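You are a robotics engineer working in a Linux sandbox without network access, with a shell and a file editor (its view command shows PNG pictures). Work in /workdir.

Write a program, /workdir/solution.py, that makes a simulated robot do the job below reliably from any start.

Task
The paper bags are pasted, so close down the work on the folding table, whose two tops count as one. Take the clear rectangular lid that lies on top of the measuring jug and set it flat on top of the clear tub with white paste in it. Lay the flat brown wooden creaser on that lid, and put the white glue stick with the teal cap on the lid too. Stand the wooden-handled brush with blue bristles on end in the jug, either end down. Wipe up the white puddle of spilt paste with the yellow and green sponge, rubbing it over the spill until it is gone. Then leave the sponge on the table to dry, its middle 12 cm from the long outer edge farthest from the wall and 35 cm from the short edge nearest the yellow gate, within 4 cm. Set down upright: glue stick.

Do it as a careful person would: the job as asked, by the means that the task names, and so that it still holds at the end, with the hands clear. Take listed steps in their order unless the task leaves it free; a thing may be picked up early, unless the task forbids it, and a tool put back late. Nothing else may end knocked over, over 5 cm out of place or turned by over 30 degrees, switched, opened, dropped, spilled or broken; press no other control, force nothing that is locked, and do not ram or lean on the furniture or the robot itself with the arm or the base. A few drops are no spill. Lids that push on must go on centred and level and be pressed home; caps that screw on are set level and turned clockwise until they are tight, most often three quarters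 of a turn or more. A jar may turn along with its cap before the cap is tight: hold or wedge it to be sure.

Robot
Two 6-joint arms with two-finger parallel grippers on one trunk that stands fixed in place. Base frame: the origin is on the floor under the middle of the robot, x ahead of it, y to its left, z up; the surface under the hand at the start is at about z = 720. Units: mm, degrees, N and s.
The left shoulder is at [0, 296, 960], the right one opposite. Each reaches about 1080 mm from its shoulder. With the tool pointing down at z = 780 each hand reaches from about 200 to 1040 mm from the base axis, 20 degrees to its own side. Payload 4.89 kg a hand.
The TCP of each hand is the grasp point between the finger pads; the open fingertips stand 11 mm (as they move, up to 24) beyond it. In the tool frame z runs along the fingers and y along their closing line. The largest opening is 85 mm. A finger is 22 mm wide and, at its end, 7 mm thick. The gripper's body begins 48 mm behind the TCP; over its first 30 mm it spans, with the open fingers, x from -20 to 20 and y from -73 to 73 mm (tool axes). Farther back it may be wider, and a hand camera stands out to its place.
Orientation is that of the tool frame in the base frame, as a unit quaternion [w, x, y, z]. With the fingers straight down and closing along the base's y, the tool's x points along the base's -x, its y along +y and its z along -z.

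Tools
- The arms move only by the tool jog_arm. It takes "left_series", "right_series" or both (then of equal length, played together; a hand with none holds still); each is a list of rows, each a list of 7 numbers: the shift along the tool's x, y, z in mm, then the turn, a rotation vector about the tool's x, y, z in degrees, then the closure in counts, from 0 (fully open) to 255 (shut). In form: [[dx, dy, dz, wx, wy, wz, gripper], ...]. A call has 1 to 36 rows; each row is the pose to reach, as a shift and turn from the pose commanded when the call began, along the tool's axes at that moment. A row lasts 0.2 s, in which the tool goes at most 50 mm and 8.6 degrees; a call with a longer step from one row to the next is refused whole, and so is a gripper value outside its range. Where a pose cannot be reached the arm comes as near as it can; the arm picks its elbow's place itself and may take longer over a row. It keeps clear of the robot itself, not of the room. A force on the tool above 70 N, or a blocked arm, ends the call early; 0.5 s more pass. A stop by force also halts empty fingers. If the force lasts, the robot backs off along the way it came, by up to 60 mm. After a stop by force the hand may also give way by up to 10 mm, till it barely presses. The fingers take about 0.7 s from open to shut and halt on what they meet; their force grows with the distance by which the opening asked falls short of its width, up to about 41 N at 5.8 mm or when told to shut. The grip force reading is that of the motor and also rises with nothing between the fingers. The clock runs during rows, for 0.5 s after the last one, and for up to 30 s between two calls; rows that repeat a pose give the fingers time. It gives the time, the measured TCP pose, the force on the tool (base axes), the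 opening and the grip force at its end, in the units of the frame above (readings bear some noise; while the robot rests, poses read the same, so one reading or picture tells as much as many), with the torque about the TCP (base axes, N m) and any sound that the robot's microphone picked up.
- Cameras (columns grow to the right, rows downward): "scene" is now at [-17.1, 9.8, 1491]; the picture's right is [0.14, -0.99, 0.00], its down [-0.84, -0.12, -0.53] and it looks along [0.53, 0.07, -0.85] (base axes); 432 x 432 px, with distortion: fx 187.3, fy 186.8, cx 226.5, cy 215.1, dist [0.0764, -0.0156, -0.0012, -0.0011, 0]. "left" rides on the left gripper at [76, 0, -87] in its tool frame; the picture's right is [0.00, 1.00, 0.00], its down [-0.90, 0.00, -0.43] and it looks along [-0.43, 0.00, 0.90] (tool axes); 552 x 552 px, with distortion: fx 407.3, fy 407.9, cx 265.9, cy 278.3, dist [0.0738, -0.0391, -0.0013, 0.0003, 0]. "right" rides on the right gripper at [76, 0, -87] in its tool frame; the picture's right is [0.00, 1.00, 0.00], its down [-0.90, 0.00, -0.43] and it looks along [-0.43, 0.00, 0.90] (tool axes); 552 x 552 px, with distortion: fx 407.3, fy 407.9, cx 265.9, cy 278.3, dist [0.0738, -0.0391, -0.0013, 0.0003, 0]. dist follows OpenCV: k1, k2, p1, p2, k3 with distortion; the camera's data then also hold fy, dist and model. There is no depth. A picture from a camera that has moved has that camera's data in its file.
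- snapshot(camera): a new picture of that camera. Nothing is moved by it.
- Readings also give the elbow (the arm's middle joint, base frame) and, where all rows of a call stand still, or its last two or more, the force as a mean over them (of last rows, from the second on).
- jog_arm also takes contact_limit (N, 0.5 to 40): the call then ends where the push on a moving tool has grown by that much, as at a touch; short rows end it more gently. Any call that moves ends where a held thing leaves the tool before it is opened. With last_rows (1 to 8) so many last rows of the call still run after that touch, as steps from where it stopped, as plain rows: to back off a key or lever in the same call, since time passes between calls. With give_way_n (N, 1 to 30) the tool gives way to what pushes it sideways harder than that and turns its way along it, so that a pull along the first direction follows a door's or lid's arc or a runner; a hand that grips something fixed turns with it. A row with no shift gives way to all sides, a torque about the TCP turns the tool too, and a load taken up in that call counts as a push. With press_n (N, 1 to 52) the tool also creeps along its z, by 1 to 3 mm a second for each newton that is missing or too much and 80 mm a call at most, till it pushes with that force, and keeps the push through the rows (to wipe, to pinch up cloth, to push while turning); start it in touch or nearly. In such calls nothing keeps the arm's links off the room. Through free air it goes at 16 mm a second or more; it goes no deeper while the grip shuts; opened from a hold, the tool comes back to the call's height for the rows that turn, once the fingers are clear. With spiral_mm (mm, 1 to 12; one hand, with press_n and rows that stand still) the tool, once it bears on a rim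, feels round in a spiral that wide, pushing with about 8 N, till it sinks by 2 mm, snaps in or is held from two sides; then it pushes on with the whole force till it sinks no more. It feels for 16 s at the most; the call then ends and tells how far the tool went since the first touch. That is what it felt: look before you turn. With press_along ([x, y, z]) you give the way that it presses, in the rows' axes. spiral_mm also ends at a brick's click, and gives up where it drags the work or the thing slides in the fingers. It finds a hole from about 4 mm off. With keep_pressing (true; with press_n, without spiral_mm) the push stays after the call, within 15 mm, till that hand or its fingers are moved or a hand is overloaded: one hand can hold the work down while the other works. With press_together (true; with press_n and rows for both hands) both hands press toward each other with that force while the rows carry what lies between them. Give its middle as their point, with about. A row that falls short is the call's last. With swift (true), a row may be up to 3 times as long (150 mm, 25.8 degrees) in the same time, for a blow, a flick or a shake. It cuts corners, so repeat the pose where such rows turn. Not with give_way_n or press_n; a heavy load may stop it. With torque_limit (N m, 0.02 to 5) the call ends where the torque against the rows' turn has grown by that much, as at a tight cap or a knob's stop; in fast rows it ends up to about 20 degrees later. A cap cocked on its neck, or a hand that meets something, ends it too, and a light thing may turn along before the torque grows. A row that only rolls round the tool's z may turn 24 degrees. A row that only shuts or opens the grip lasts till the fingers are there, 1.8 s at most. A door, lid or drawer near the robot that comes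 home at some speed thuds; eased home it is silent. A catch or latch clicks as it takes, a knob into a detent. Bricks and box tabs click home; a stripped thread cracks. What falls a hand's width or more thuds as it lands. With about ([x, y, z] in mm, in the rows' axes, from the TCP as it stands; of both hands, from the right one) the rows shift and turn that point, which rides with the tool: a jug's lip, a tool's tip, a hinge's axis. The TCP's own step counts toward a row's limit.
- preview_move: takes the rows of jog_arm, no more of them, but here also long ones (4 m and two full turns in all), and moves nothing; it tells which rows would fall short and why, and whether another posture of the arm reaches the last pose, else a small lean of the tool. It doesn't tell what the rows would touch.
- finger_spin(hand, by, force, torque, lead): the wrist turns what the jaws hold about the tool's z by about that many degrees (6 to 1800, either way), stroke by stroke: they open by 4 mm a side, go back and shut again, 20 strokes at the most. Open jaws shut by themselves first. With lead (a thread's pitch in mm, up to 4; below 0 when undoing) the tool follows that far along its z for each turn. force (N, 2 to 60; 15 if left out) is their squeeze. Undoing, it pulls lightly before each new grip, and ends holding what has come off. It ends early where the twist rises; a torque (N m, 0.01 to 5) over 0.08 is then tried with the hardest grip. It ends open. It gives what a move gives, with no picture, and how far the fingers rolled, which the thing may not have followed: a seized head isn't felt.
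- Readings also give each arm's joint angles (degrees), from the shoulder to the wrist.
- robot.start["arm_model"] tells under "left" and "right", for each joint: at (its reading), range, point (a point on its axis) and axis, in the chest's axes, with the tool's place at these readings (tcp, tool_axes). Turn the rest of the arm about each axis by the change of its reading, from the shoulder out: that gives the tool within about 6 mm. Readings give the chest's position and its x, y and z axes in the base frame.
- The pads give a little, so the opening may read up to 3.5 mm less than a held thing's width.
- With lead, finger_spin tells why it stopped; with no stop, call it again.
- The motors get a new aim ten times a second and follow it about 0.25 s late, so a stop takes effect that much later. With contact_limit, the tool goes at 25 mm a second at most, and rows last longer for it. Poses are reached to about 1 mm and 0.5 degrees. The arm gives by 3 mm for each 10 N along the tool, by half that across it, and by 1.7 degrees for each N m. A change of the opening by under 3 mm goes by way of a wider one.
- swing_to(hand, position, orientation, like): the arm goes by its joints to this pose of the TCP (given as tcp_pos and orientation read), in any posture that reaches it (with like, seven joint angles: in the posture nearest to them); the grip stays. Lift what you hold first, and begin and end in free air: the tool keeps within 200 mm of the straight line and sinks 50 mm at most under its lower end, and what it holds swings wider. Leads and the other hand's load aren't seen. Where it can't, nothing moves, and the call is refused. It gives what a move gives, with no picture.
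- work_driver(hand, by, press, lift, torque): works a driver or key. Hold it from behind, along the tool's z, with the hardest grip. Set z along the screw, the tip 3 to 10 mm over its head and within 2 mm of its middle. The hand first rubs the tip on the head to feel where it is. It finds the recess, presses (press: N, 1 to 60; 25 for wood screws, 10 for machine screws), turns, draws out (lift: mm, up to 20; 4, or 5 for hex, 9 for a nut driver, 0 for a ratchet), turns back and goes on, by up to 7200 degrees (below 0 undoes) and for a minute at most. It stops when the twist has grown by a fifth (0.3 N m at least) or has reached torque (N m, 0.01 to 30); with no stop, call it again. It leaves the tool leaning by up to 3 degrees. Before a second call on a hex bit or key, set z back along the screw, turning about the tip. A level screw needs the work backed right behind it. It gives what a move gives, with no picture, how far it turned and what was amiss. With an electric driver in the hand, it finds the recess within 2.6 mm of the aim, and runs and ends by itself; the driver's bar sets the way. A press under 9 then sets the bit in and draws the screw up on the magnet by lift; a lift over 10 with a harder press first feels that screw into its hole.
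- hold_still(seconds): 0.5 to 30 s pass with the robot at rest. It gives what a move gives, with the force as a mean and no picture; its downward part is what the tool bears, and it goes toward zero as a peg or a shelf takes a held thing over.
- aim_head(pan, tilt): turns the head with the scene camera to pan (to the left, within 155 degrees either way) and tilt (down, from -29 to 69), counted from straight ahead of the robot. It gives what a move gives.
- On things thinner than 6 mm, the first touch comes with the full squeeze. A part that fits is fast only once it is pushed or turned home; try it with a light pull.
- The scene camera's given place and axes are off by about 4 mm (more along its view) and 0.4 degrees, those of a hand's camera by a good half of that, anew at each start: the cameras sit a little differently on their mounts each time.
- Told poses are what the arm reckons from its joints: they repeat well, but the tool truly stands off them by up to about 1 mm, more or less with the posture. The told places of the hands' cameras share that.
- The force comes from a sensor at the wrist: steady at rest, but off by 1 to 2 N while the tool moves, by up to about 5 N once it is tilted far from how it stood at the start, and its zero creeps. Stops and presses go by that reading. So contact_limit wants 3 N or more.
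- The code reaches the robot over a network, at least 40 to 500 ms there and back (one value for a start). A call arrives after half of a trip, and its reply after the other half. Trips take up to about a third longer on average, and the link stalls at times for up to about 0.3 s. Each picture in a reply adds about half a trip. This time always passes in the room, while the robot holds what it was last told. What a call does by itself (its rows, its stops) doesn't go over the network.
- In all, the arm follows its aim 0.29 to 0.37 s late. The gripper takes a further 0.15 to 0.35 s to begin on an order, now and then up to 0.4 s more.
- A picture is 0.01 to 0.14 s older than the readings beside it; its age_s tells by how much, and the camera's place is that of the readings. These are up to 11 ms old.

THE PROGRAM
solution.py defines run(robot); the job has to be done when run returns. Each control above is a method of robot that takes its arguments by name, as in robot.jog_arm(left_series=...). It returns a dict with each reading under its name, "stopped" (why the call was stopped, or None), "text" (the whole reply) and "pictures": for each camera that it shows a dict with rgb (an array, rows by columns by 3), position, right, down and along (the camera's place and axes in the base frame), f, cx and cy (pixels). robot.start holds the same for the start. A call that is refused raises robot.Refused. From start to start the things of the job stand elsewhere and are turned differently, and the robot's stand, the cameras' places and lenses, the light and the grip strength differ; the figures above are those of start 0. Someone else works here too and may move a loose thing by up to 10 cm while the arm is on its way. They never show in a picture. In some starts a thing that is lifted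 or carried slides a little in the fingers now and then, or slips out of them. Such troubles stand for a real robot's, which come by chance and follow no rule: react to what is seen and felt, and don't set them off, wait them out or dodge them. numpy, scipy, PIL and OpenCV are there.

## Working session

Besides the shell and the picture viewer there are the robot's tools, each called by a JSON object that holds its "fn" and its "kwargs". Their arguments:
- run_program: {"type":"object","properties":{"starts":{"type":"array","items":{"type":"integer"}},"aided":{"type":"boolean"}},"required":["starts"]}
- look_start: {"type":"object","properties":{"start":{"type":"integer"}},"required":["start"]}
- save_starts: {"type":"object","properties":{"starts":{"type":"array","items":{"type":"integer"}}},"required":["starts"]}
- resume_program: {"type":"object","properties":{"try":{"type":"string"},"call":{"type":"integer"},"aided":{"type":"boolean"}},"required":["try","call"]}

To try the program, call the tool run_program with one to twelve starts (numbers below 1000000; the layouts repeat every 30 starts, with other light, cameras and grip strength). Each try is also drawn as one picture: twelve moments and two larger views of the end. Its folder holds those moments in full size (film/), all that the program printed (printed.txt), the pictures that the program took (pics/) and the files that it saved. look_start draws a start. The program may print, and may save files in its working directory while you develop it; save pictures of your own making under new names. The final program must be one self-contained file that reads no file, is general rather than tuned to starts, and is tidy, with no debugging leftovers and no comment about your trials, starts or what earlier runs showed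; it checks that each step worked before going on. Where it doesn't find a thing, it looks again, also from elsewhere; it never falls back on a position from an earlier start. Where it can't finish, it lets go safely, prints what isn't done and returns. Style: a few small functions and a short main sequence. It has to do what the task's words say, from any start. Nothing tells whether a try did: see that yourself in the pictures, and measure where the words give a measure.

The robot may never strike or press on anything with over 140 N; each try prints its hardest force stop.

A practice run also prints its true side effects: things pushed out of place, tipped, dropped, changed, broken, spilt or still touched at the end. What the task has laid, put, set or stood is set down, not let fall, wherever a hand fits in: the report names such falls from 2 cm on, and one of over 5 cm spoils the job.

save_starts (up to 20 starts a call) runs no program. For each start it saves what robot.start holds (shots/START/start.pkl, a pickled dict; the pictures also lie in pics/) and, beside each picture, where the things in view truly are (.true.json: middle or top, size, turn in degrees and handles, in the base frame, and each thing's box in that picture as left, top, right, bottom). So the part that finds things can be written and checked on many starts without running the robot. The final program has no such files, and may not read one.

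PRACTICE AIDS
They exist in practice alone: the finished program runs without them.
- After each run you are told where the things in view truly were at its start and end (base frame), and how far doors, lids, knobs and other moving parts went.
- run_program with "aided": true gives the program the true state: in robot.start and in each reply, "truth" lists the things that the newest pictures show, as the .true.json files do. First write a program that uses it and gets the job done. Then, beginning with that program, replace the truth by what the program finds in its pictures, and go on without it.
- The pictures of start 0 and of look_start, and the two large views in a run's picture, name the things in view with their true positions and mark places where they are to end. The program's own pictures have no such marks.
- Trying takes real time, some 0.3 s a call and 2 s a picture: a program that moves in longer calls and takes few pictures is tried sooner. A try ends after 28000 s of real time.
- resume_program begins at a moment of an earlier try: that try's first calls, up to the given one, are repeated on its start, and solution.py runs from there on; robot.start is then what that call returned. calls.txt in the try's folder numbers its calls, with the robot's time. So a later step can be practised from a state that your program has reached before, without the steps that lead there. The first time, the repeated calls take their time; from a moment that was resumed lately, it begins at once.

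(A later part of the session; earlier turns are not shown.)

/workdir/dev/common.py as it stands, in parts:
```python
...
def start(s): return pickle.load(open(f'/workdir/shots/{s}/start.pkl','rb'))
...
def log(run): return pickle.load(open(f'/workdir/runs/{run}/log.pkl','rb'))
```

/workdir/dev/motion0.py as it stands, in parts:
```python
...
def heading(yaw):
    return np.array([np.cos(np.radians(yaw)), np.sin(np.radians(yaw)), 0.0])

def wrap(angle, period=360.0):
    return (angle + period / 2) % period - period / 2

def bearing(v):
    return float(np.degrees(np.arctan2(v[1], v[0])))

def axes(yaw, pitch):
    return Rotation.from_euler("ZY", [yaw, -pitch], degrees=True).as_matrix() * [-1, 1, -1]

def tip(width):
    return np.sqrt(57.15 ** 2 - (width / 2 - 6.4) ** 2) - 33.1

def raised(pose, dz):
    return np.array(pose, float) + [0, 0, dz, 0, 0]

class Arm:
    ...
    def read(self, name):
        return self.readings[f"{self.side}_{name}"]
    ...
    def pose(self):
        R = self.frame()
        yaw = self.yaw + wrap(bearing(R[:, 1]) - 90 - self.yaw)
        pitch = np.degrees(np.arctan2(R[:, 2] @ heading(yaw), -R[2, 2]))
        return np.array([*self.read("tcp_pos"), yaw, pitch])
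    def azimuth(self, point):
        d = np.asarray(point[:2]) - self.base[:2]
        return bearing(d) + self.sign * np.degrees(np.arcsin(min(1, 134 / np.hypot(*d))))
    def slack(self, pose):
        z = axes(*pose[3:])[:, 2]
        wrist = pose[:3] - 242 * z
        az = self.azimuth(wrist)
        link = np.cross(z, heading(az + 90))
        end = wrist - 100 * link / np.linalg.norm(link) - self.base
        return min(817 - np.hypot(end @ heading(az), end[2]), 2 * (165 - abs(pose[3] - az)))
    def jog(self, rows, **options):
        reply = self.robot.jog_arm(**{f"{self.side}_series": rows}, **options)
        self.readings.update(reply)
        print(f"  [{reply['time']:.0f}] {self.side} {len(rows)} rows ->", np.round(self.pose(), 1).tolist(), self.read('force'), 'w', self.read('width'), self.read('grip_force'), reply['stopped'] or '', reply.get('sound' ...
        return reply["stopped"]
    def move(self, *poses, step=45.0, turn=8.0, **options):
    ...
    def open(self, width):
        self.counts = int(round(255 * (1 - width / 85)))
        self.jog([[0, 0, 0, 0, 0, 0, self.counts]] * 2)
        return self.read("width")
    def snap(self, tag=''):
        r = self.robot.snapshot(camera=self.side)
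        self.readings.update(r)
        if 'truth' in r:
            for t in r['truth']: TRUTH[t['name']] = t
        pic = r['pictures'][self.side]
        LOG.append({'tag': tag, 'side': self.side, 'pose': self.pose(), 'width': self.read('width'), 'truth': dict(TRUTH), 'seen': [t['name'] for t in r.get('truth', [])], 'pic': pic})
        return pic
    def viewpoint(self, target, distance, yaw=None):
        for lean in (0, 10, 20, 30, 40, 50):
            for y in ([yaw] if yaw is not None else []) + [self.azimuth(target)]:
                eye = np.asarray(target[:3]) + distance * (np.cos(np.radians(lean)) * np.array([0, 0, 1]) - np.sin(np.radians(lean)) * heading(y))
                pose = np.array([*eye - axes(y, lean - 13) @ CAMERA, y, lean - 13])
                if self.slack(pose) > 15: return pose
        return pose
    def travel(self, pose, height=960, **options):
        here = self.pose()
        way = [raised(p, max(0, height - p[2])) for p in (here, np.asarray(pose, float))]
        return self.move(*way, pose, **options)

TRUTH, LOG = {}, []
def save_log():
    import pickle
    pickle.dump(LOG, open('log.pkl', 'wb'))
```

View /workdir/dev/a.png

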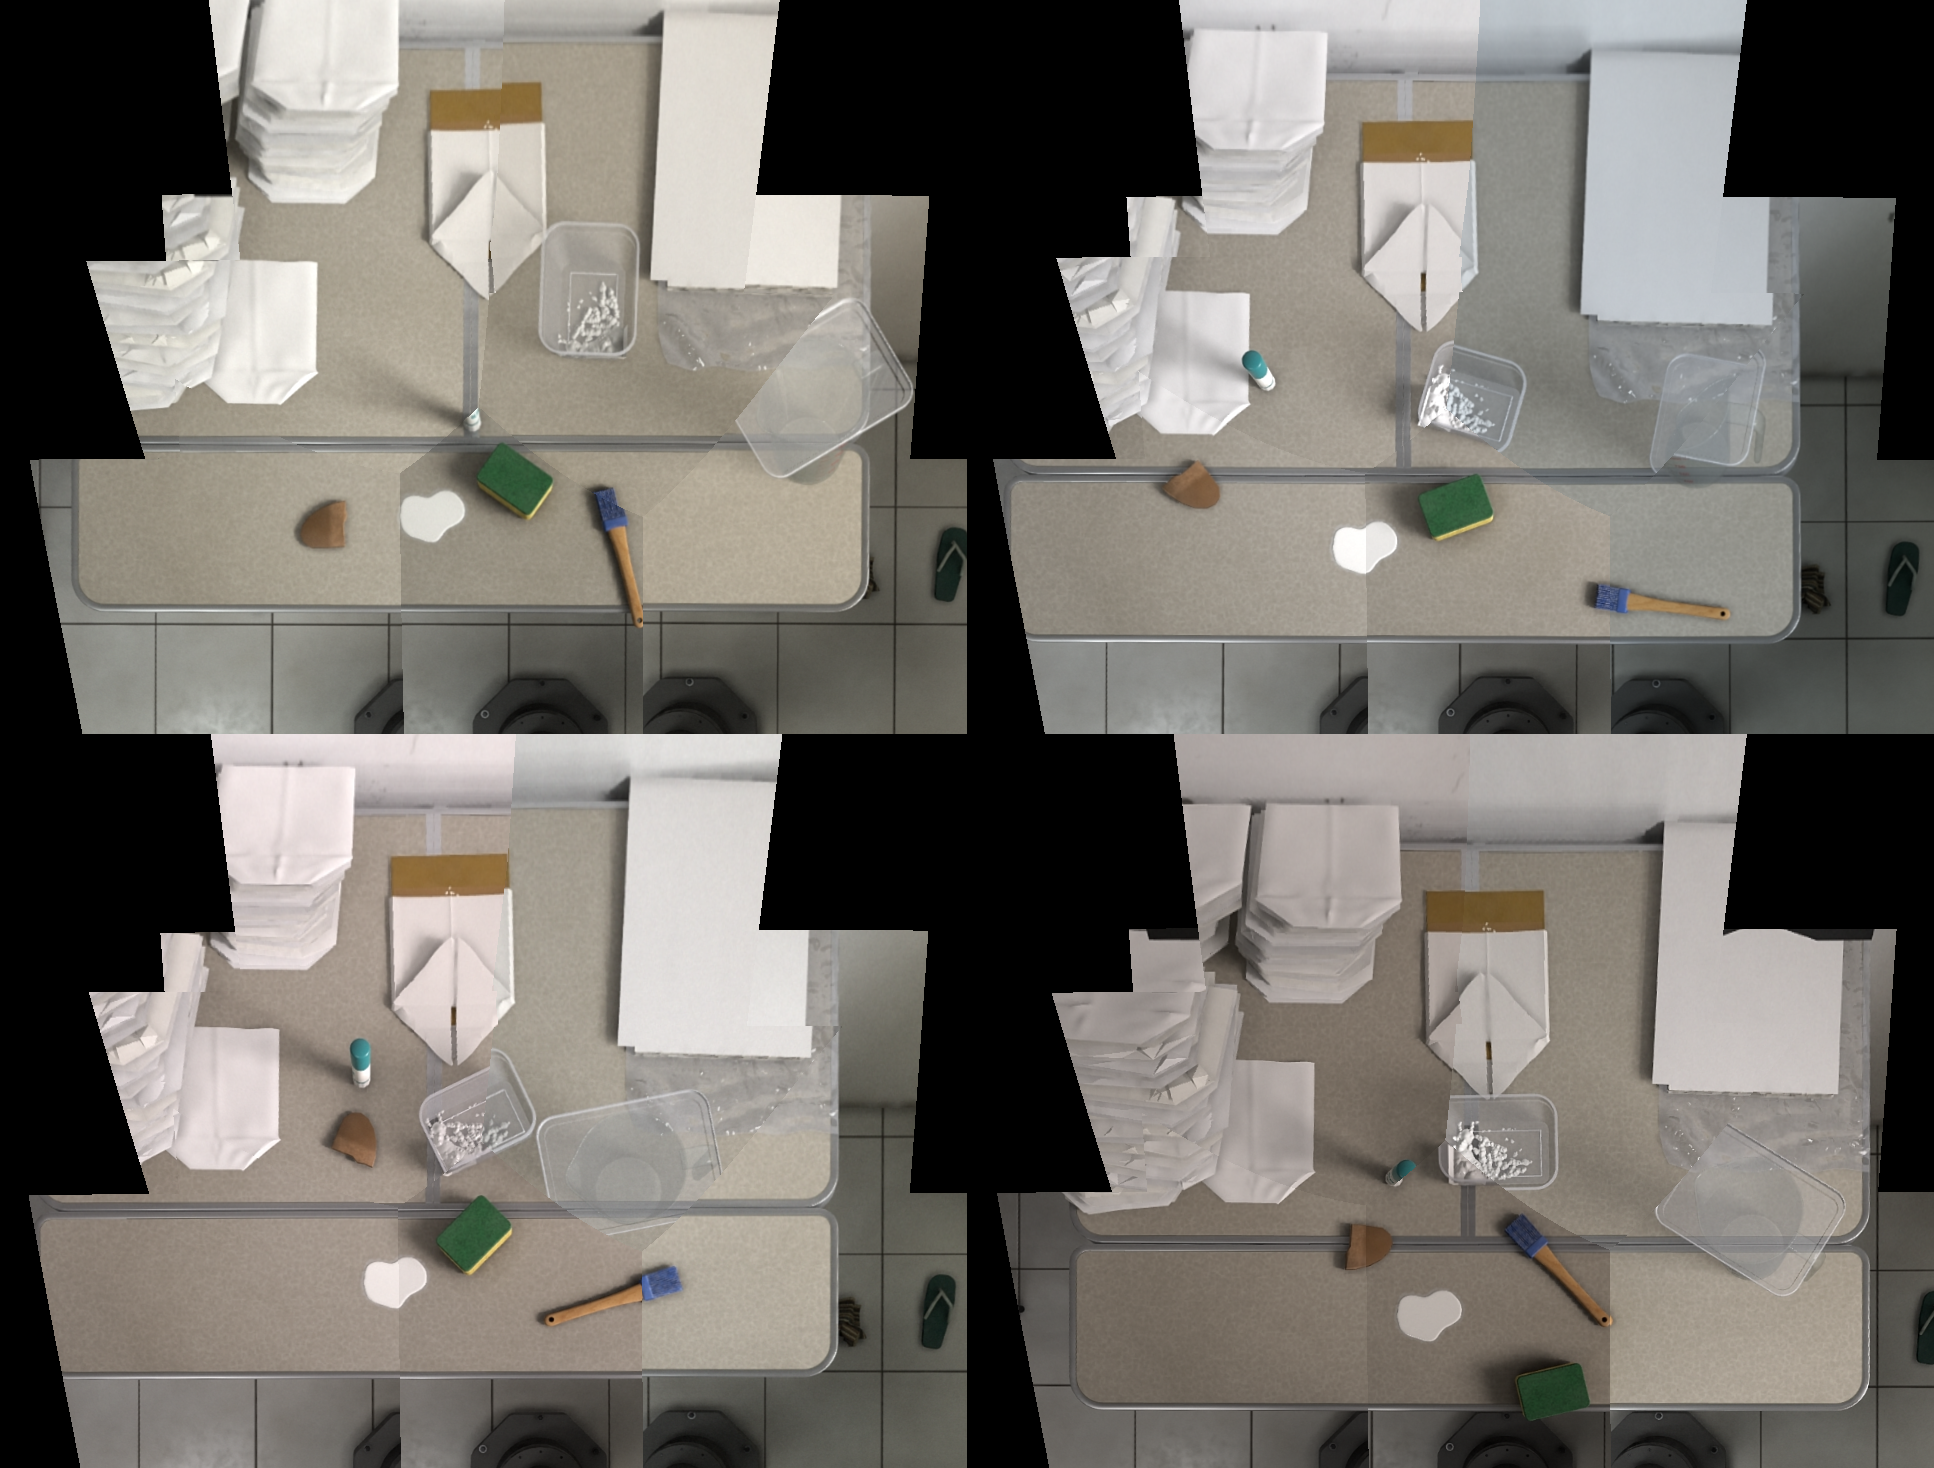

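```bash
cd /workdir
python3 - <<'E'
s=open('/workdir/dev/motion0.py').read()
s=s.replace('        print(f"  [','        dbg(f"  [')
s+='''
def dbg(*a):
    with open('debug.txt','a') as f: print(*a,file=f)
def tr(name):
    t=TRUTH[name]; return f"{name}: {t['centre']} yaw {t.get('yaw')} tilt {t.get('tilt')} z {t.get('foot_top_z')} {t.get('corners','')}"
'''
open('/workdir/dev/motion0.py','w').write(s)
E
cat > dev/aided1.py <<'E'
def near_yaw(arm, p, yaw, period=180):
    az = arm.azimuth(p); return az + wrap(yaw - az, period)
def touch(arm, pose, depth=6, limit=3, step=1.2):
    arm.move(raised(pose, depth))
    return arm.move(raised(pose, -5), step=step, contact_limit=limit)
def placing(grasp, anchor, target, yaw, pitch):
    off = axes(*grasp[3:]).T @ (np.asarray(anchor) - grasp[:3])
    return np.array([*(np.asarray(target) - axes(yaw, pitch) @ off), yaw, pitch])
def park(arm):
    arm.travel([430, 430 * arm.sign, 1080, 0, 0])

def lid_step(L, R):
    t = TRUTH['tub lid']; c = np.array([*t['centre'][:2], 872]); 
    R.travel(R.viewpoint(c, 300, near_yaw(R, c, t['yaw']))); R.snap('lid')
    t = TRUTH['tub lid']; c = np.array([*t['centre'][:2], 868]); u = TRUTH['paste tub']; d = np.array([*u['centre'][:2], 776.5])
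    best = None
    for y in t['yaw'] + 180 * np.arange(-2, 3):
        for s in (1, -1):
            g = np.array([*(c + s * 65 * heading(y + 90) + [0, 0, tip(26)]), y, 0])
            for y2 in u['yaw'] + 180 * np.arange(-2, 3):
                p = placing(g, c, d, y2, 0)
                m = min(R.slack(g), R.slack(p), R.slack(raised(p, 130)), 60) - abs(y2 - y) / 20 - abs(y) / 50
                if best is None or m > best[0]: best = (m, g, p)
    _, g, p = best; dbg('lid plan', best)
    R.counts = 177
    R.travel(raised(g, 60)); R.snap('lid pre')
    touch(R, g); R.move(raised(R.pose(), 0.4)); R.open(0); R.snap('lid held'); dbg(tr('tub lid'))
    R.move(raised(g, 35), step=15); R.travel(raised(p, 100), height=g[2] + 35, step=30); R.snap('lid over tub'); dbg(tr('tub lid'), tr('paste tub'))
    touch(R, p, 8); R.snap('lid down'); dbg(tr('tub lid'))
    R.open(14); R.move(raised(R.pose(), 40))
    R.counts = 0
    R.move(R.viewpoint(d, 280, p[3])); R.snap('lid on tub'); dbg(tr('tub lid'), tr('paste tub'))
    park(R)

def creaser_step(L):
    t = TRUTH['wooden creaser']; c = np.array(t['centre'], float)
    L.travel(L.viewpoint(c, 280)); L.snap('creaser')
    for k in range(2):
        t = TRUTH['wooden creaser']; c = np.array([*t['centre'][:2], 720.])
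        mid = c + -19.5 * heading(t['yaw']) + -11 * heading(t['yaw'] + 90) + 5 * heading(t['yaw'] + 35.5)
        y = near_yaw(L, c, t['yaw'] + 125.5 + 90)
        g = np.array([mid[0], mid[1], 720 + tip(69) + 1, y, 0])
        L.travel(raised(g, 70), height=850); L.snap('creaser pre')
        if np.hypot(*(c - TRUTH['wooden creaser']['centre'])[:2]) < 3: break
    L.move(raised(g, 12)); L.move(g, step=3, contact_limit=4); L.snap('creaser down'); L.open(0); dbg(tr('wooden creaser'))
    L.move(raised(g, 100), step=25); L.snap('creaser held'); dbg(tr('wooden creaser'))
    u = TRUTH['tub lid']; ly = near_yaw(L, u['centre'], u['yaw'])
    d = np.array([*u['centre'][:2], 776.5]) - 30 * heading(ly)
    p = placing(g, c, d, ly, 0)
    L.travel(raised(p, 50), height=860, step=30); L.snap('creaser over lid')
    touch(L, p, 8); L.open(80); L.move(raised(L.pose(), 100)); L.snap('creaser placed'); dbg(tr('wooden creaser'), tr('tub lid'))
    return ly

def glue_step(L, ly):
    t = TRUTH['glue stick']; c = np.array(t['centre'], float)
    L.counts = 0
    L.travel(L.viewpoint(c, 280)); L.snap('glue')
    for k in range(2):
        t = TRUTH['glue stick']; c = np.array([*t['centre'][:2], 720.])
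        for pitch in (0, 10, 20, 30):
            g = np.array([c[0], c[1], 803, L.azimuth(c), pitch])
            if L.slack(raised(g, 60)) > 20: break
        L.travel(raised(g, 70), height=880); L.snap('glue pre')
        if np.hypot(*(c - TRUTH['glue stick']['centre'])[:2]) < 3: break
    L.move(g, step=15); L.snap('glue down'); L.open(0); dbg(tr('glue stick'))
    L.move(raised(g, 100), step=25); L.snap('glue held'); dbg(tr('glue stick'))
    u = TRUTH['tub lid']
    d = np.array([*u['centre'][:2], 776.5]) + 52 * heading(ly)
    p = placing(g, c, d, L.azimuth(d), g[4])
    L.travel(raised(p, 30), height=900, step=30); L.snap('glue over lid')
    touch(L, p, 8); L.open(60); L.move(raised(L.pose(), 70)); L.counts = 0; L.move(L.viewpoint(d, 300)); L.snap('glue placed'); dbg(tr('glue stick'), tr('tub lid'))
    park(L)

def brush_step(R):
    t = TRUTH['measuring jug']; j = np.array([*t['centre'][:2], 865]) - 14.3 * heading(t['yaw'])
    R.travel(R.viewpoint(j, 280)); R.snap('jug')
    t = TRUTH['paste brush']; c = np.array(t['centre'], float)
    R.travel(R.viewpoint(c, 330)); R.snap('brush')
    for k in range(2):
        t = TRUTH['paste brush']; c = np.array([*t['centre'][:2], 725.5])
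        y = near_yaw(R, c, t['yaw'] + 180, 360); th = 30
        hold = c + 78 * heading(y)
        z = axes(y, -th)[:, 2]
        g = np.array([*(hold - z * 20), y, -th]); g[2] = 721 + 24 * np.cos(np.radians(th)) + 11 * np.sin(np.radians(th))
        R.counts = 135
        R.travel(raised(g, 80), height=900); R.snap('brush pre')
        if np.hypot(*(c - TRUTH['paste brush']['centre'])[:2]) < 3: break
    touch(R, g, 8); R.move(raised(R.pose(), 2.3)); g = R.pose(); R.open(0); dbg(tr('paste brush'))
    end = c - 103 * heading(y)
    R.move(raised(g, 180), step=25); R.snap('brush held'); dbg(tr('paste brush'))
    y2 = R.azimuth(j)
    p = placing(g, end, [j[0], j[1], 724], y2, 90 - th)
    R.move(np.array([g[0], g[1], p[2] + 170, g[3], g[4]]), raised(p, 170), step=30); R.snap('brush over jug'); dbg(tr('paste brush'))
    touch(R, p, 12); R.snap('brush down'); dbg(tr('paste brush'))
    foot = np.array([j[0], j[1], 724 + R.pose()[2] - p[2] + 0.5])
    R.move(*[placing(g, end, foot, y2, 90 - th - a) for a in (6, 12, 18)], turn=3); R.snap('brush leant'); dbg(tr('paste brush'))
    R.open(50); q = R.pose(); q[:3] -= 60 * axes(*q[3:])[:, 2]; R.move(q, raised(q, 50)); R.counts = 0
    R.move(R.viewpoint(j, 280)); R.snap('brush placed'); dbg(tr('paste brush'), tr('measuring jug'))
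    park(R)

def sponge_step(L):
    t = TRUTH['sponge']; c = np.array(t['centre'], float)
    tb = TRUTH['folding table']['top']; pud = np.array([tb[0] - 286, tb[1] + 52, 720])
    L.travel(L.viewpoint(pud, 280)); L.snap('puddle')
    L.travel(L.viewpoint(c, 280)); L.snap('sponge')
    for k in range(2):
        t = TRUTH['sponge']; c = np.array([*t['centre'][:2], 720.]); k4 = np.array(t['corners'])[:, :2]
        e = max((k4[1] - k4[0], k4[2] - k4[1]), key=np.linalg.norm)
        g = np.array([c[0], c[1], 733 + tip(50), near_yaw(L, c, bearing(e)), 0])
        L.travel(raised(g, 80), height=860); L.snap('sponge pre')
        if np.hypot(*(c - TRUTH['sponge']['centre'])[:2]) < 3: break
    L.move(g, step=15); L.open(50); dbg(tr('sponge'))
    L.move(raised(g, 60), step=25); L.snap('sponge held'); dbg(tr('sponge'))
    w = np.array([pud[0], pud[1], g[2], 0, 0])
    for rnd in range(3):
        L.travel(raised(w, 20), height=800)
        touch(L, w, 6); w[2] = L.pose()[2]
        way = [w + [dx, dy, 0, 0, 0] for dx, dy in ((-15, 45), (-15, -45), (15, -45), (15, 45), (0, 0))]
        L.move(*way, step=15, press_n=6); dbg(tr('sponge'))
        L.move(raised(w, 30), w + [0, 90, 130, 0, -10]); L.snap('wiped'); dbg(tr('sponge'))
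    goal = np.array([tb[0] - 427 + 120, tb[1] - 600 + 350, g[2], 0, 0])
    L.travel(raised(goal, 30), height=810); touch(L, goal, 8); L.open(85); L.move(raised(L.pose(), 100)); L.move(L.viewpoint(goal, 300)); L.snap('sponge placed'); dbg(tr('sponge'))
    L.move(L.viewpoint(pud, 280)); L.snap('puddle after')
    park(L)

def run(robot):
    rd = dict(robot.start)
    for t in robot.start['truth']: TRUTH[t['name']] = t
    L, R = Arm(robot, 'left', rd), Arm(robot, 'right', rd)
    try:
        park(L)
        lid_step(L, R)
        ly = creaser_step(L)
        glue_step(L, ly)
        brush_step(R)
        sponge_step(L)
    finally:
        save_log()
E
cat dev/motion0.py dev/aided1.py > solution.py
```

```text
(no output)
```

{"fn": "run_program", "kwargs": {"starts": [0], "aided": true}}

```text
start 0: the program ran to its end; ended at 208 s after 118 calls; force stops 0; side effects: none; picture: runs/009_start0/film.png
truly, at the start (base frame, mm): tub lid middle [593.0, -364.0, 868.0], turned 67.0 degrees; paste tub middle [646.0, 68.0, 747.0], turned -173.0 degrees; wooden creaser middle [626.0, 226.0, 724.0], turned 30.0 degrees; glue stick middle [854.0, 260.0, 768.0], turned 28.0 degrees; paste brush middle [557.0, -116.0, 726.0], turned -148.0 degrees; measuring jug middle [599.0, -351.0, 792.0], turned 67.0 degrees; sponge middle [385.0, -2.0, 736.0]; folding table top [761.0, 150.0, 720.0], turned -90.0 degrees
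truly, at the end (base frame, mm): tub lid middle [646.0, 67.0, 777.0], turned 7.0 degrees; paste tub middle [646.0, 68.0, 747.0], turned -173.0 degrees; wooden creaser middle [619.0, 67.0, 781.0], turned -31.0 degrees; glue stick middle [698.0, 73.0, 825.0], turned 12.0 degrees; paste brush middle [627.0, -369.0, 823.0], turned 172.0 degrees; measuring jug middle [598.0, -350.0, 792.0], turned 67.0 degrees; sponge middle [455.0, -100.0, 736.0]; folding table top [761.0, 150.0, 720.0], turned -90.0 degrees
```

```bash
cd /workdir; cut -c1-210 runs/009_start0/debug.txt | sed 's/stopped in row \([0-9]*\).*/STOP \1/'
```

```text
  [3] left 12 rows -> [429.5, 429.4, 1080.1, 0.0, 0.0] [-0.1, -0.3, -0.2] w 85.2 0.0  
  [6] right 12 rows -> [613.9, -313.7, 1069.8, 66.9, -13.0] [0.2, 0.3, 0.4] w 85.2 0.1  
lid plan (np.float64(55.66), array([ 533.16718453, -338.60247665,  891.66761841,   67.        ,
          0.        ]), array([638.07849268, 132.51549986, 800.16761841,   7.        ,
         0.        ]))
  [9] right 7 rows -> [534.2, -339.0, 951.7, 67.3, 0.2] [0.3, 0.0, 0.5] w 25.7 0.0  
  [11] right 3 rows -> [532.8, -338.7, 897.7, 66.8, -0.2] [-0.1, 0.6, 0.3] w 25.7 0.1  
  [13] right 11 rows -> [533.1, -338.8, 891.6, 66.8, -0.2] [-0.1, 0.1, 0.7] w 25.7 0.0 STOP 9
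  [14] right 2 rows -> [533.1, -338.8, 891.6, 66.8, -0.2] [-0.5, 0.3, 0.7] w 25.7 0.0  
  [16] right 2 rows -> [533.1, -338.8, 891.9, 66.8, -0.2] [-0.2, 0.2, 1.5] w 2.4 34.2  
tub lid: [594.0, -364.0, 869.0] yaw 67.0 tilt 0 z [865.0, 872.0] 
  [18] right 4 rows -> [533.8, -338.6, 926.5, 66.8, 0.3] [0.1, 0.0, 0.2] w 2.4 34.6  
  [23] right 20 rows -> [635.8, 132.6, 899.1, 7.2, 0.2] [0.1, -0.1, 0.4] w 2.4 34.9  
tub lid: [644.0, 68.0, 876.0] yaw 7.0 tilt 0 z [872.0, 880.0]  paste tub: [646.0, 68.0, 747.0] yaw -173.0 tilt 0 z [720.0, 773.0] 
  [25] right 4 rows -> [638.5, 133.1, 808.0, 7.2, 0.3] [0.3, -0.5, 0.8] w 2.4 35.7  
  [28] right 12 rows -> [638.2, 133.1, 800.4, 6.7, -0.2] [0.4, 0.4, 1.2] w 2.4 35.0 STOP 10
tub lid: [646.0, 68.0, 777.0] yaw 7.0 tilt 0 z [773.0, 781.0] 
  [30] right 2 rows -> [638.2, 133.1, 800.6, 6.7, -0.2] [0.3, 0.0, 0.7] w 13.9 0.0  
  [31] right 2 rows -> [638.0, 132.0, 840.2, 6.7, -0.2] [0.3, 0.4, 0.1] w 13.9 0.1  
  [33] right 5 rows -> [700.6, 74.7, 954.7, 7.1, -12.7] [0.8, 0.4, 0.9] w 85.2 0.0  
tub lid: [646.0, 67.0, 777.0] yaw 7.0 tilt 0 z [773.0, 780.0]  paste tub: [646.0, 68.0, 747.0] yaw -173.0 tilt 0 z [720.0, 773.0] 
  [37] right 17 rows -> [430.3, -430.2, 1081.9, 0.0, -0.3] [0.3, 0.1, 0.6] w 85.2 0.1  
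  [40] left 12 rows -> [679.9, 219.7, 902.7, -5.9, -13.0] [-0.5, 0.0, 0.2] w 85.2 0.0  
  [44] left 13 rows -> [616.3, 211.5, 807.6, 65.6, -0.3] [-0.5, 0.0, 0.5] w 85.2 0.0  
  [46] left 3 rows -> [617.2, 211.5, 749.3, 65.6, 0.1] [-0.2, -0.2, 0.7] w 85.2 0.0  
  [48] left 5 rows -> [617.1, 211.4, 737.9, 65.1, 0.1] [-0.4, 0.3, 0.7] w 85.2 0.0  
  [50] left 2 rows -> [617.1, 211.4, 738.1, 65.1, 0.1] [-0.2, 0.2, 0.9] w 66.5 40.4  
wooden creaser: [626.0, 226.0, 724.0] yaw 30.0 tilt 0 z [720.0, 729.0] 
  [52] left 5 rows -> [615.7, 211.4, 837.4, 65.6, 0.1] [-0.6, 0.5, 0.4] w 66.5 41.0  
wooden creaser: [622.0, 230.0, 824.0] yaw 29.0 tilt 1 z [819.0, 829.0] 
  [55] left 11 rows -> [598.9, 63.3, 844.7, 7.0, -0.0] [-0.5, -0.2, 0.2] w 65.5 37.5  
  [57] left 2 rows -> [599.3, 64.3, 801.8, 7.0, 0.1] [-0.2, -0.3, 0.2] w 65.5 37.2  
  [59] left 12 rows -> [599.3, 63.4, 796.4, 7.0, 0.0] [-0.2, 0.1, 1.8] w 65.5 37.2 STOP 8
  [61] left 2 rows -> [599.3, 63.4, 796.4, 7.0, 0.0] [-0.4, -0.2, 0.4] w 79.9 0.1  
  [62] left 4 rows -> [598.3, 63.4, 896.2, 7.0, 0.0] [-0.6, -0.7, 0.3] w 79.9 0.1  
wooden creaser: [619.0, 67.0, 781.0] yaw -31.0 tilt 0 z [776.0, 785.0]  tub lid: [646.0, 67.0, 777.0] yaw 7.0 tilt 0 z [773.0, 780.0] 
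  [66] left 12 rows -> [876.8, 259.5, 953.2, -2.0, -3.1] [0.0, 0.0, 0.2] w 85.2 0.1  
  [68] left 5 rows -> [854.5, 259.9, 873.1, -1.9, 0.0] [-0.3, -0.2, 0.4] w 85.2 0.1  
  [71] left 6 rows -> [854.4, 259.8, 803.0, -1.9, 0.0] [-0.6, -0.2, 0.6] w 85.2 0.0  
  [73] left 2 rows -> [854.4, 259.9, 803.2, -1.9, 0.0] [-0.6, -0.1, 0.7] w 24.7 41.1  
glue stick: [854.0, 260.0, 768.0] yaw 28.0 tilt 0 z [720.0, 817.0] 
  [75] left 5 rows -> [853.5, 259.8, 902.8, -1.4, 0.1] [-0.3, -0.4, -0.2] w 24.7 40.9  
glue stick: [853.0, 260.0, 868.0] yaw 28.0 tilt 0 z [820.0, 917.0] 
  [78] left 12 rows -> [696.7, 74.0, 889.1, -18.1, -0.3] [-0.1, 0.0, 0.5] w 24.7 41.1  
  [80] left 2 rows -> [698.1, 74.0, 867.6, -18.1, 0.1] [-0.3, -0.1, 0.4] w 24.5 40.8  
  [82] left 12 rows -> [698.0, 73.4, 859.2, -18.1, 0.3] [-0.3, 0.0, 1.0] w 24.5 40.6 STOP 10
  [84] left 2 rows -> [698.0, 73.5, 859.3, -17.6, 0.3] [-0.3, -0.1, -0.1] w 60.0 0.0  
  [86] left 3 rows -> [697.9, 73.5, 929.4, -17.6, 0.1] [-0.3, -0.7, 0.2] w 60.0 0.0  
  [87] left 3 rows -> [749.0, 56.0, 974.9, -18.2, -12.7] [-0.1, 0.2, 0.3] w 85.2 0.0  
glue stick: [698.0, 73.0, 825.0] yaw 12.0 tilt 0 z [776.0, 873.0]  tub lid: [646.0, 67.0, 777.0] yaw 7.0 tilt 0 z [773.0, 780.0] 
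  [91] left 15 rows -> [429.9, 428.8, 1081.3, 0.2, -0.2] [-0.1, -0.7, 0.4] w 85.2 0.1  
  [94] right 9 rows -> [645.9, -370.4, 1043.1, -8.5, -13.1] [1.0, 0.2, 0.6] w 85.2 0.0  
  [97] right 10 rows -> [608.2, -99.9, 954.3, 18.5, -12.6] [0.9, 0.8, 1.5] w 85.2 0.0  
  [100] right 7 rows -> [631.6, -68.6, 827.4, 31.7, -30.1] [1.3, 0.1, 1.0] w 40.1 0.1  
  [102] right 3 rows -> [631.5, -70.1, 755.3, 31.7, -30.1] [1.6, 0.0, 0.6] w 40.1 0.0  
  [105] right 12 rows -> [631.2, -69.8, 744.8, 32.3, -30.2] [1.5, -0.2, 1.6] w 40.1 0.0 STOP 11
  [106] right 2 rows -> [631.3, -69.7, 746.7, 32.3, -30.2] [1.5, -0.5, 0.5] w 40.1 0.0  
  [108] right 2 rows -> [631.3, -69.7, 746.7, 32.3, -30.2] [1.4, -0.2, 0.7] w 17.5 40.7  
paste brush: [557.0, -116.0, 726.0] yaw -148.0 tilt 0 z [720.0, 731.0] 
  [110] right 9 rows -> [630.8, -69.6, 926.9, 32.3, -30.0] [1.5, 0.0, 0.2] w 17.5 41.2  
paste brush: [556.0, -116.0, 906.0] yaw -148.0 tilt 0 z [900.0, 911.0] 
  [116] right 20 rows -> [570.2, -361.2, 1085.2, -8.5, 60.0] [-3.6, -4.2, -1.7] w 17.5 40.7  
paste brush: [592.0, -365.0, 997.0] yaw -8.0 tilt 90 z [894.0, 1101.0] 
  [118] right 5 rows -> [570.7, -361.0, 926.2, -8.5, 60.0] [-3.2, -3.9, -1.3] w 17.5 40.7  
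  [121] right 15 rows -> [570.7, -361.1, 914.7, -8.5, 60.0] [-2.4, -4.4, -1.0] w 17.5 40.8 STOP 12
paste brush: [593.0, -364.0, 827.0] yaw -9.0 tilt 90 z [724.0, 930.0] 
  [124] right 8 rows -> [630.5, -369.5, 913.6, -8.0, 41.9] [-1.6, -2.2, 1.8] w 17.5 41.0  
paste brush: [624.0, -368.0, 824.0] yaw 171.0 tilt 72 z [724.0, 924.0] 
  [126] right 2 rows -> [630.1, -369.3, 912.9, -8.0, 41.9] [-2.1, -2.4, -0.4] w 50.4 0.0  
  [128] right 5 rows -> [590.3, -364.0, 1007.0, -8.0, 41.9] [-2.1, -2.4, -0.7] w 50.4 0.1  
  [130] right 8 rows -> [646.5, -371.6, 1043.5, -8.2, -12.8] [0.2, -0.5, 0.3] w 85.2 0.0  
paste brush: [627.0, -369.0, 823.0] yaw 172.0 tilt 70 z [724.0, 922.0]  measuring jug: [598.0, -350.0, 792.0] yaw 67.0 tilt 0 z [720.0, 865.0] 
  [133] right 9 rows -> [429.8, -428.9, 1080.1, -0.2, -0.2] [0.2, -0.3, -0.1] w 85.2 0.0  
  [136] left 11 rows -> [527.9, 191.2, 898.3, -11.3, -12.7] [0.0, 0.1, 0.3] w 85.2 0.0  
  [139] left 11 rows -> [429.3, -35.5, 914.1, -37.6, -13.4] [0.2, 0.3, 0.4] w 85.2 0.0  
  [143] left 12 rows -> [385.0, -2.0, 833.3, -101.0, -0.0] [0.4, -0.6, 0.4] w 85.2 0.1  
  [145] left 7 rows -> [385.5, -2.6, 754.4, -101.0, -0.0] [-0.3, 0.0, 0.8] w 85.2 0.0  
  [147] left 2 rows -> [385.7, -2.5, 755.6, -101.1, 0.2] [-0.4, 0.3, 3.9] w 50.4 5.4  
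sponge: [385.0, -2.0, 736.0] yaw None tilt None z None [[423.0, 36.0, 723.0], [364.0, 48.0, 723.0], [347.0, -40.0, 737.0], [406.0, -52.0, 723.0]]
  [149] left 4 rows -> [384.2, -1.7, 812.5, -100.5, 0.1] [-0.2, -0.1, -0.1] w 49.9 4.2  
sponge: [384.0, -2.0, 789.0] yaw None tilt None z None [[423.0, 36.0, 777.0], [362.0, 47.0, 776.0], [346.0, -39.0, 776.0], [407.0, -50.0, 777.0]]
  [153] left 16 rows -> [475.9, 202.3, 774.4, 0.0, 0.0] [0.1, 0.2, 0.2] w 49.9 3.9  
  [154] left 2 rows -> [474.9, 201.3, 760.2, -0.1, 0.1] [-0.3, -0.2, 0.5] w 49.9 4.3  
  [156] left 11 rows -> [475.0, 201.8, 757.5, -0.1, 0.1] [-0.4, -0.5, 2.2] w 49.9 4.6 STOP 6
  [162] left 23 rows -> [475.3, 203.8, 753.0, -0.0, -0.2] [0.8, 3.1, 5.4] w 50.4 5.8  
sponge: [384.0, -2.0, 789.0] yaw None tilt None z None [[423.0, 36.0, 777.0], [362.0, 47.0, 776.0], [346.0, -39.0, 776.0], [407.0, -50.0, 777.0]]
  [163] left 5 rows -> [474.9, 291.2, 885.3, -0.1, -10.2] [-0.5, -0.1, -0.3] w 49.9 4.1  
sponge: [471.0, 291.0, 862.0] yaw None tilt None z None [[517.0, 262.0, 866.0], [516.0, 321.0, 867.0], [425.0, 322.0, 857.0], [426.0, 260.0, 857.0]]
  [166] left 6 rows -> [474.4, 202.2, 777.2, -0.0, 0.1] [-0.5, -0.1, -0.1] w 49.9 4.3  
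  [167] left 2 rows -> [475.2, 202.2, 763.4, -0.0, 0.2] [-0.4, -0.2, 0.1] w 49.9 4.3  
  [169] left 11 rows -> [475.1, 202.3, 757.6, -0.0, 0.2] [0.2, -0.2, 2.6] w 49.9 4.7 STOP 9
  [175] left 23 rows -> [475.8, 202.7, 753.7, -0.0, -0.2] [1.1, 3.0, 5.2] w 50.4 6.3  
sponge: [471.0, 291.0, 862.0] yaw None tilt None z None [[517.0, 262.0, 866.0], [516.0, 321.0, 867.0], [425.0, 322.0, 857.0], [426.0, 260.0, 857.0]]
  [177] left 5 rows -> [474.4, 291.2, 885.1, 0.0, -10.2] [-0.3, -0.1, -1.1] w 49.9 3.5  
sponge: [471.0, 291.0, 862.0] yaw None tilt None z None [[517.0, 262.0, 866.0], [516.0, 321.0, 867.0], [425.0, 322.0, 857.0], [426.0, 260.0, 857.0]]
  [179] left 6 rows -> [475.1, 201.5, 777.9, 0.0, 0.1] [-0.4, -0.2, 0.0] w 49.9 4.2  
  [180] left 2 rows -> [475.4, 201.6, 763.3, 0.0, 0.1] [0.1, 0.3, -0.2] w 49.9 4.0  
  [182] left 10 rows -> [475.2, 202.2, 758.0, 0.0, 0.1] [-0.1, 0.1, 1.5] w 49.9 4.5 STOP 7
  [188] left 23 rows -> [475.5, 203.0, 753.6, -0.0, -0.2] [0.8, 2.7, 4.9] w 50.4 5.6  
sponge: [471.0, 291.0, 862.0] yaw None tilt None z None [[517.0, 262.0, 866.0], [516.0, 321.0, 867.0], [425.0, 322.0, 857.0], [426.0, 260.0, 857.0]]
  [190] left 5 rows -> [474.1, 291.4, 885.3, 0.0, -9.8] [-0.6, -0.3, -0.4] w 49.9 4.1  
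sponge: [471.0, 292.0, 862.0] yaw None tilt None z None [[517.0, 262.0, 866.0], [516.0, 321.0, 867.0], [425.0, 322.0, 857.0], [426.0, 260.0, 857.0]]
  [193] left 12 rows -> [454.3, -99.9, 783.8, -0.1, -0.5] [0.2, 0.2, 0.6] w 49.9 3.6  
  [194] left 2 rows -> [454.2, -100.1, 761.8, 0.3, 0.2] [-0.3, 0.5, -0.3] w 49.9 4.2  
  [196] left 12 rows -> [454.4, -100.2, 758.0, 0.3, 0.2] [-0.6, -0.2, 1.8] w 49.9 5.3 STOP 7
  [198] left 2 rows -> [454.4, -100.1, 758.1, 0.3, 0.2] [-0.3, -0.1, 0.2] w 85.2 0.2  
  [200] left 4 rows -> [454.8, -99.8, 857.6, 0.3, 0.2] [-0.3, 0.0, 0.0] w 85.2 0.0  
  [202] left 7 rows -> [494.8, -135.7, 952.3, -41.3, -13.3] [0.5, 0.7, -0.1] w 85.2 0.1  
sponge: [455.0, -100.0, 736.0] yaw None tilt None z None [[500.0, -129.0, 737.0], [500.0, -69.0, 723.0], [410.0, -70.0, 723.0], [411.0, -130.0, 723.0]]
  [205] left 9 rows -> [528.9, 190.8, 898.2, -11.2, -12.9] [-0.5, 0.4, -0.1] w 85.2 0.0  
  [208] left 11 rows -> [429.5, 429.4, 1079.6, 0.2, -0.0] [-0.6, -0.3, 0.2] w 85.2 0.2  
```

View /workdir/runs/009_start0/film.png

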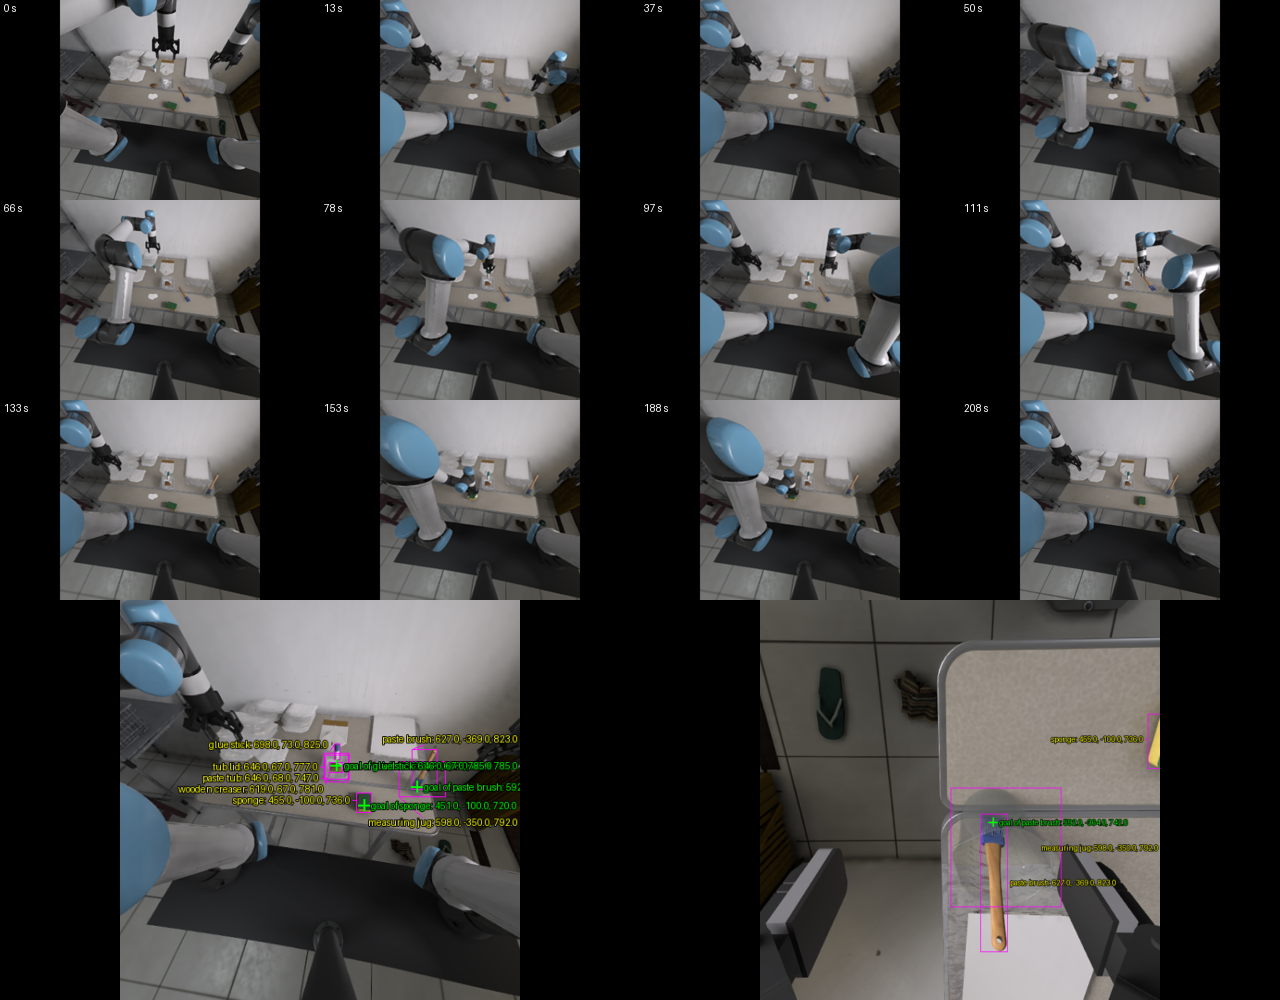

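```bash
cd /workdir/dev; cat > show.py <<'E'
from common import *
import sys
run,cols,size=sys.argv[1],int(sys.argv[2]),int(sys.argv[3]); sel=sys.argv[4:]
L=log(run); ims=[]
for i,e in enumerate(L):
    if sel and not any((s==str(i)) or (not s.isdigit() and s in e['tag']) for s in sel): continue
    im=cv2.resize(e['pic']['rgb'][:,:,::-1],(size,size),interpolation=cv2.INTER_AREA if size<552 else cv2.INTER_CUBIC).copy()
    cv2.putText(im,f"{i} {e['tag']} {e['side'][0]}",(4,16),0,0.5,(0,255,255),1); ims.append(im)
while len(ims)%cols: ims.append(np.zeros_like(ims[0]))
cv2.imwrite('/workdir/dev/a.png',np.vstack([np.hstack(ims[i:i+cols]) for i in range(0,len(ims),cols)]))
E
python3 show.py 009_start0 7 285; cd ..
```

```text
(no output)
```

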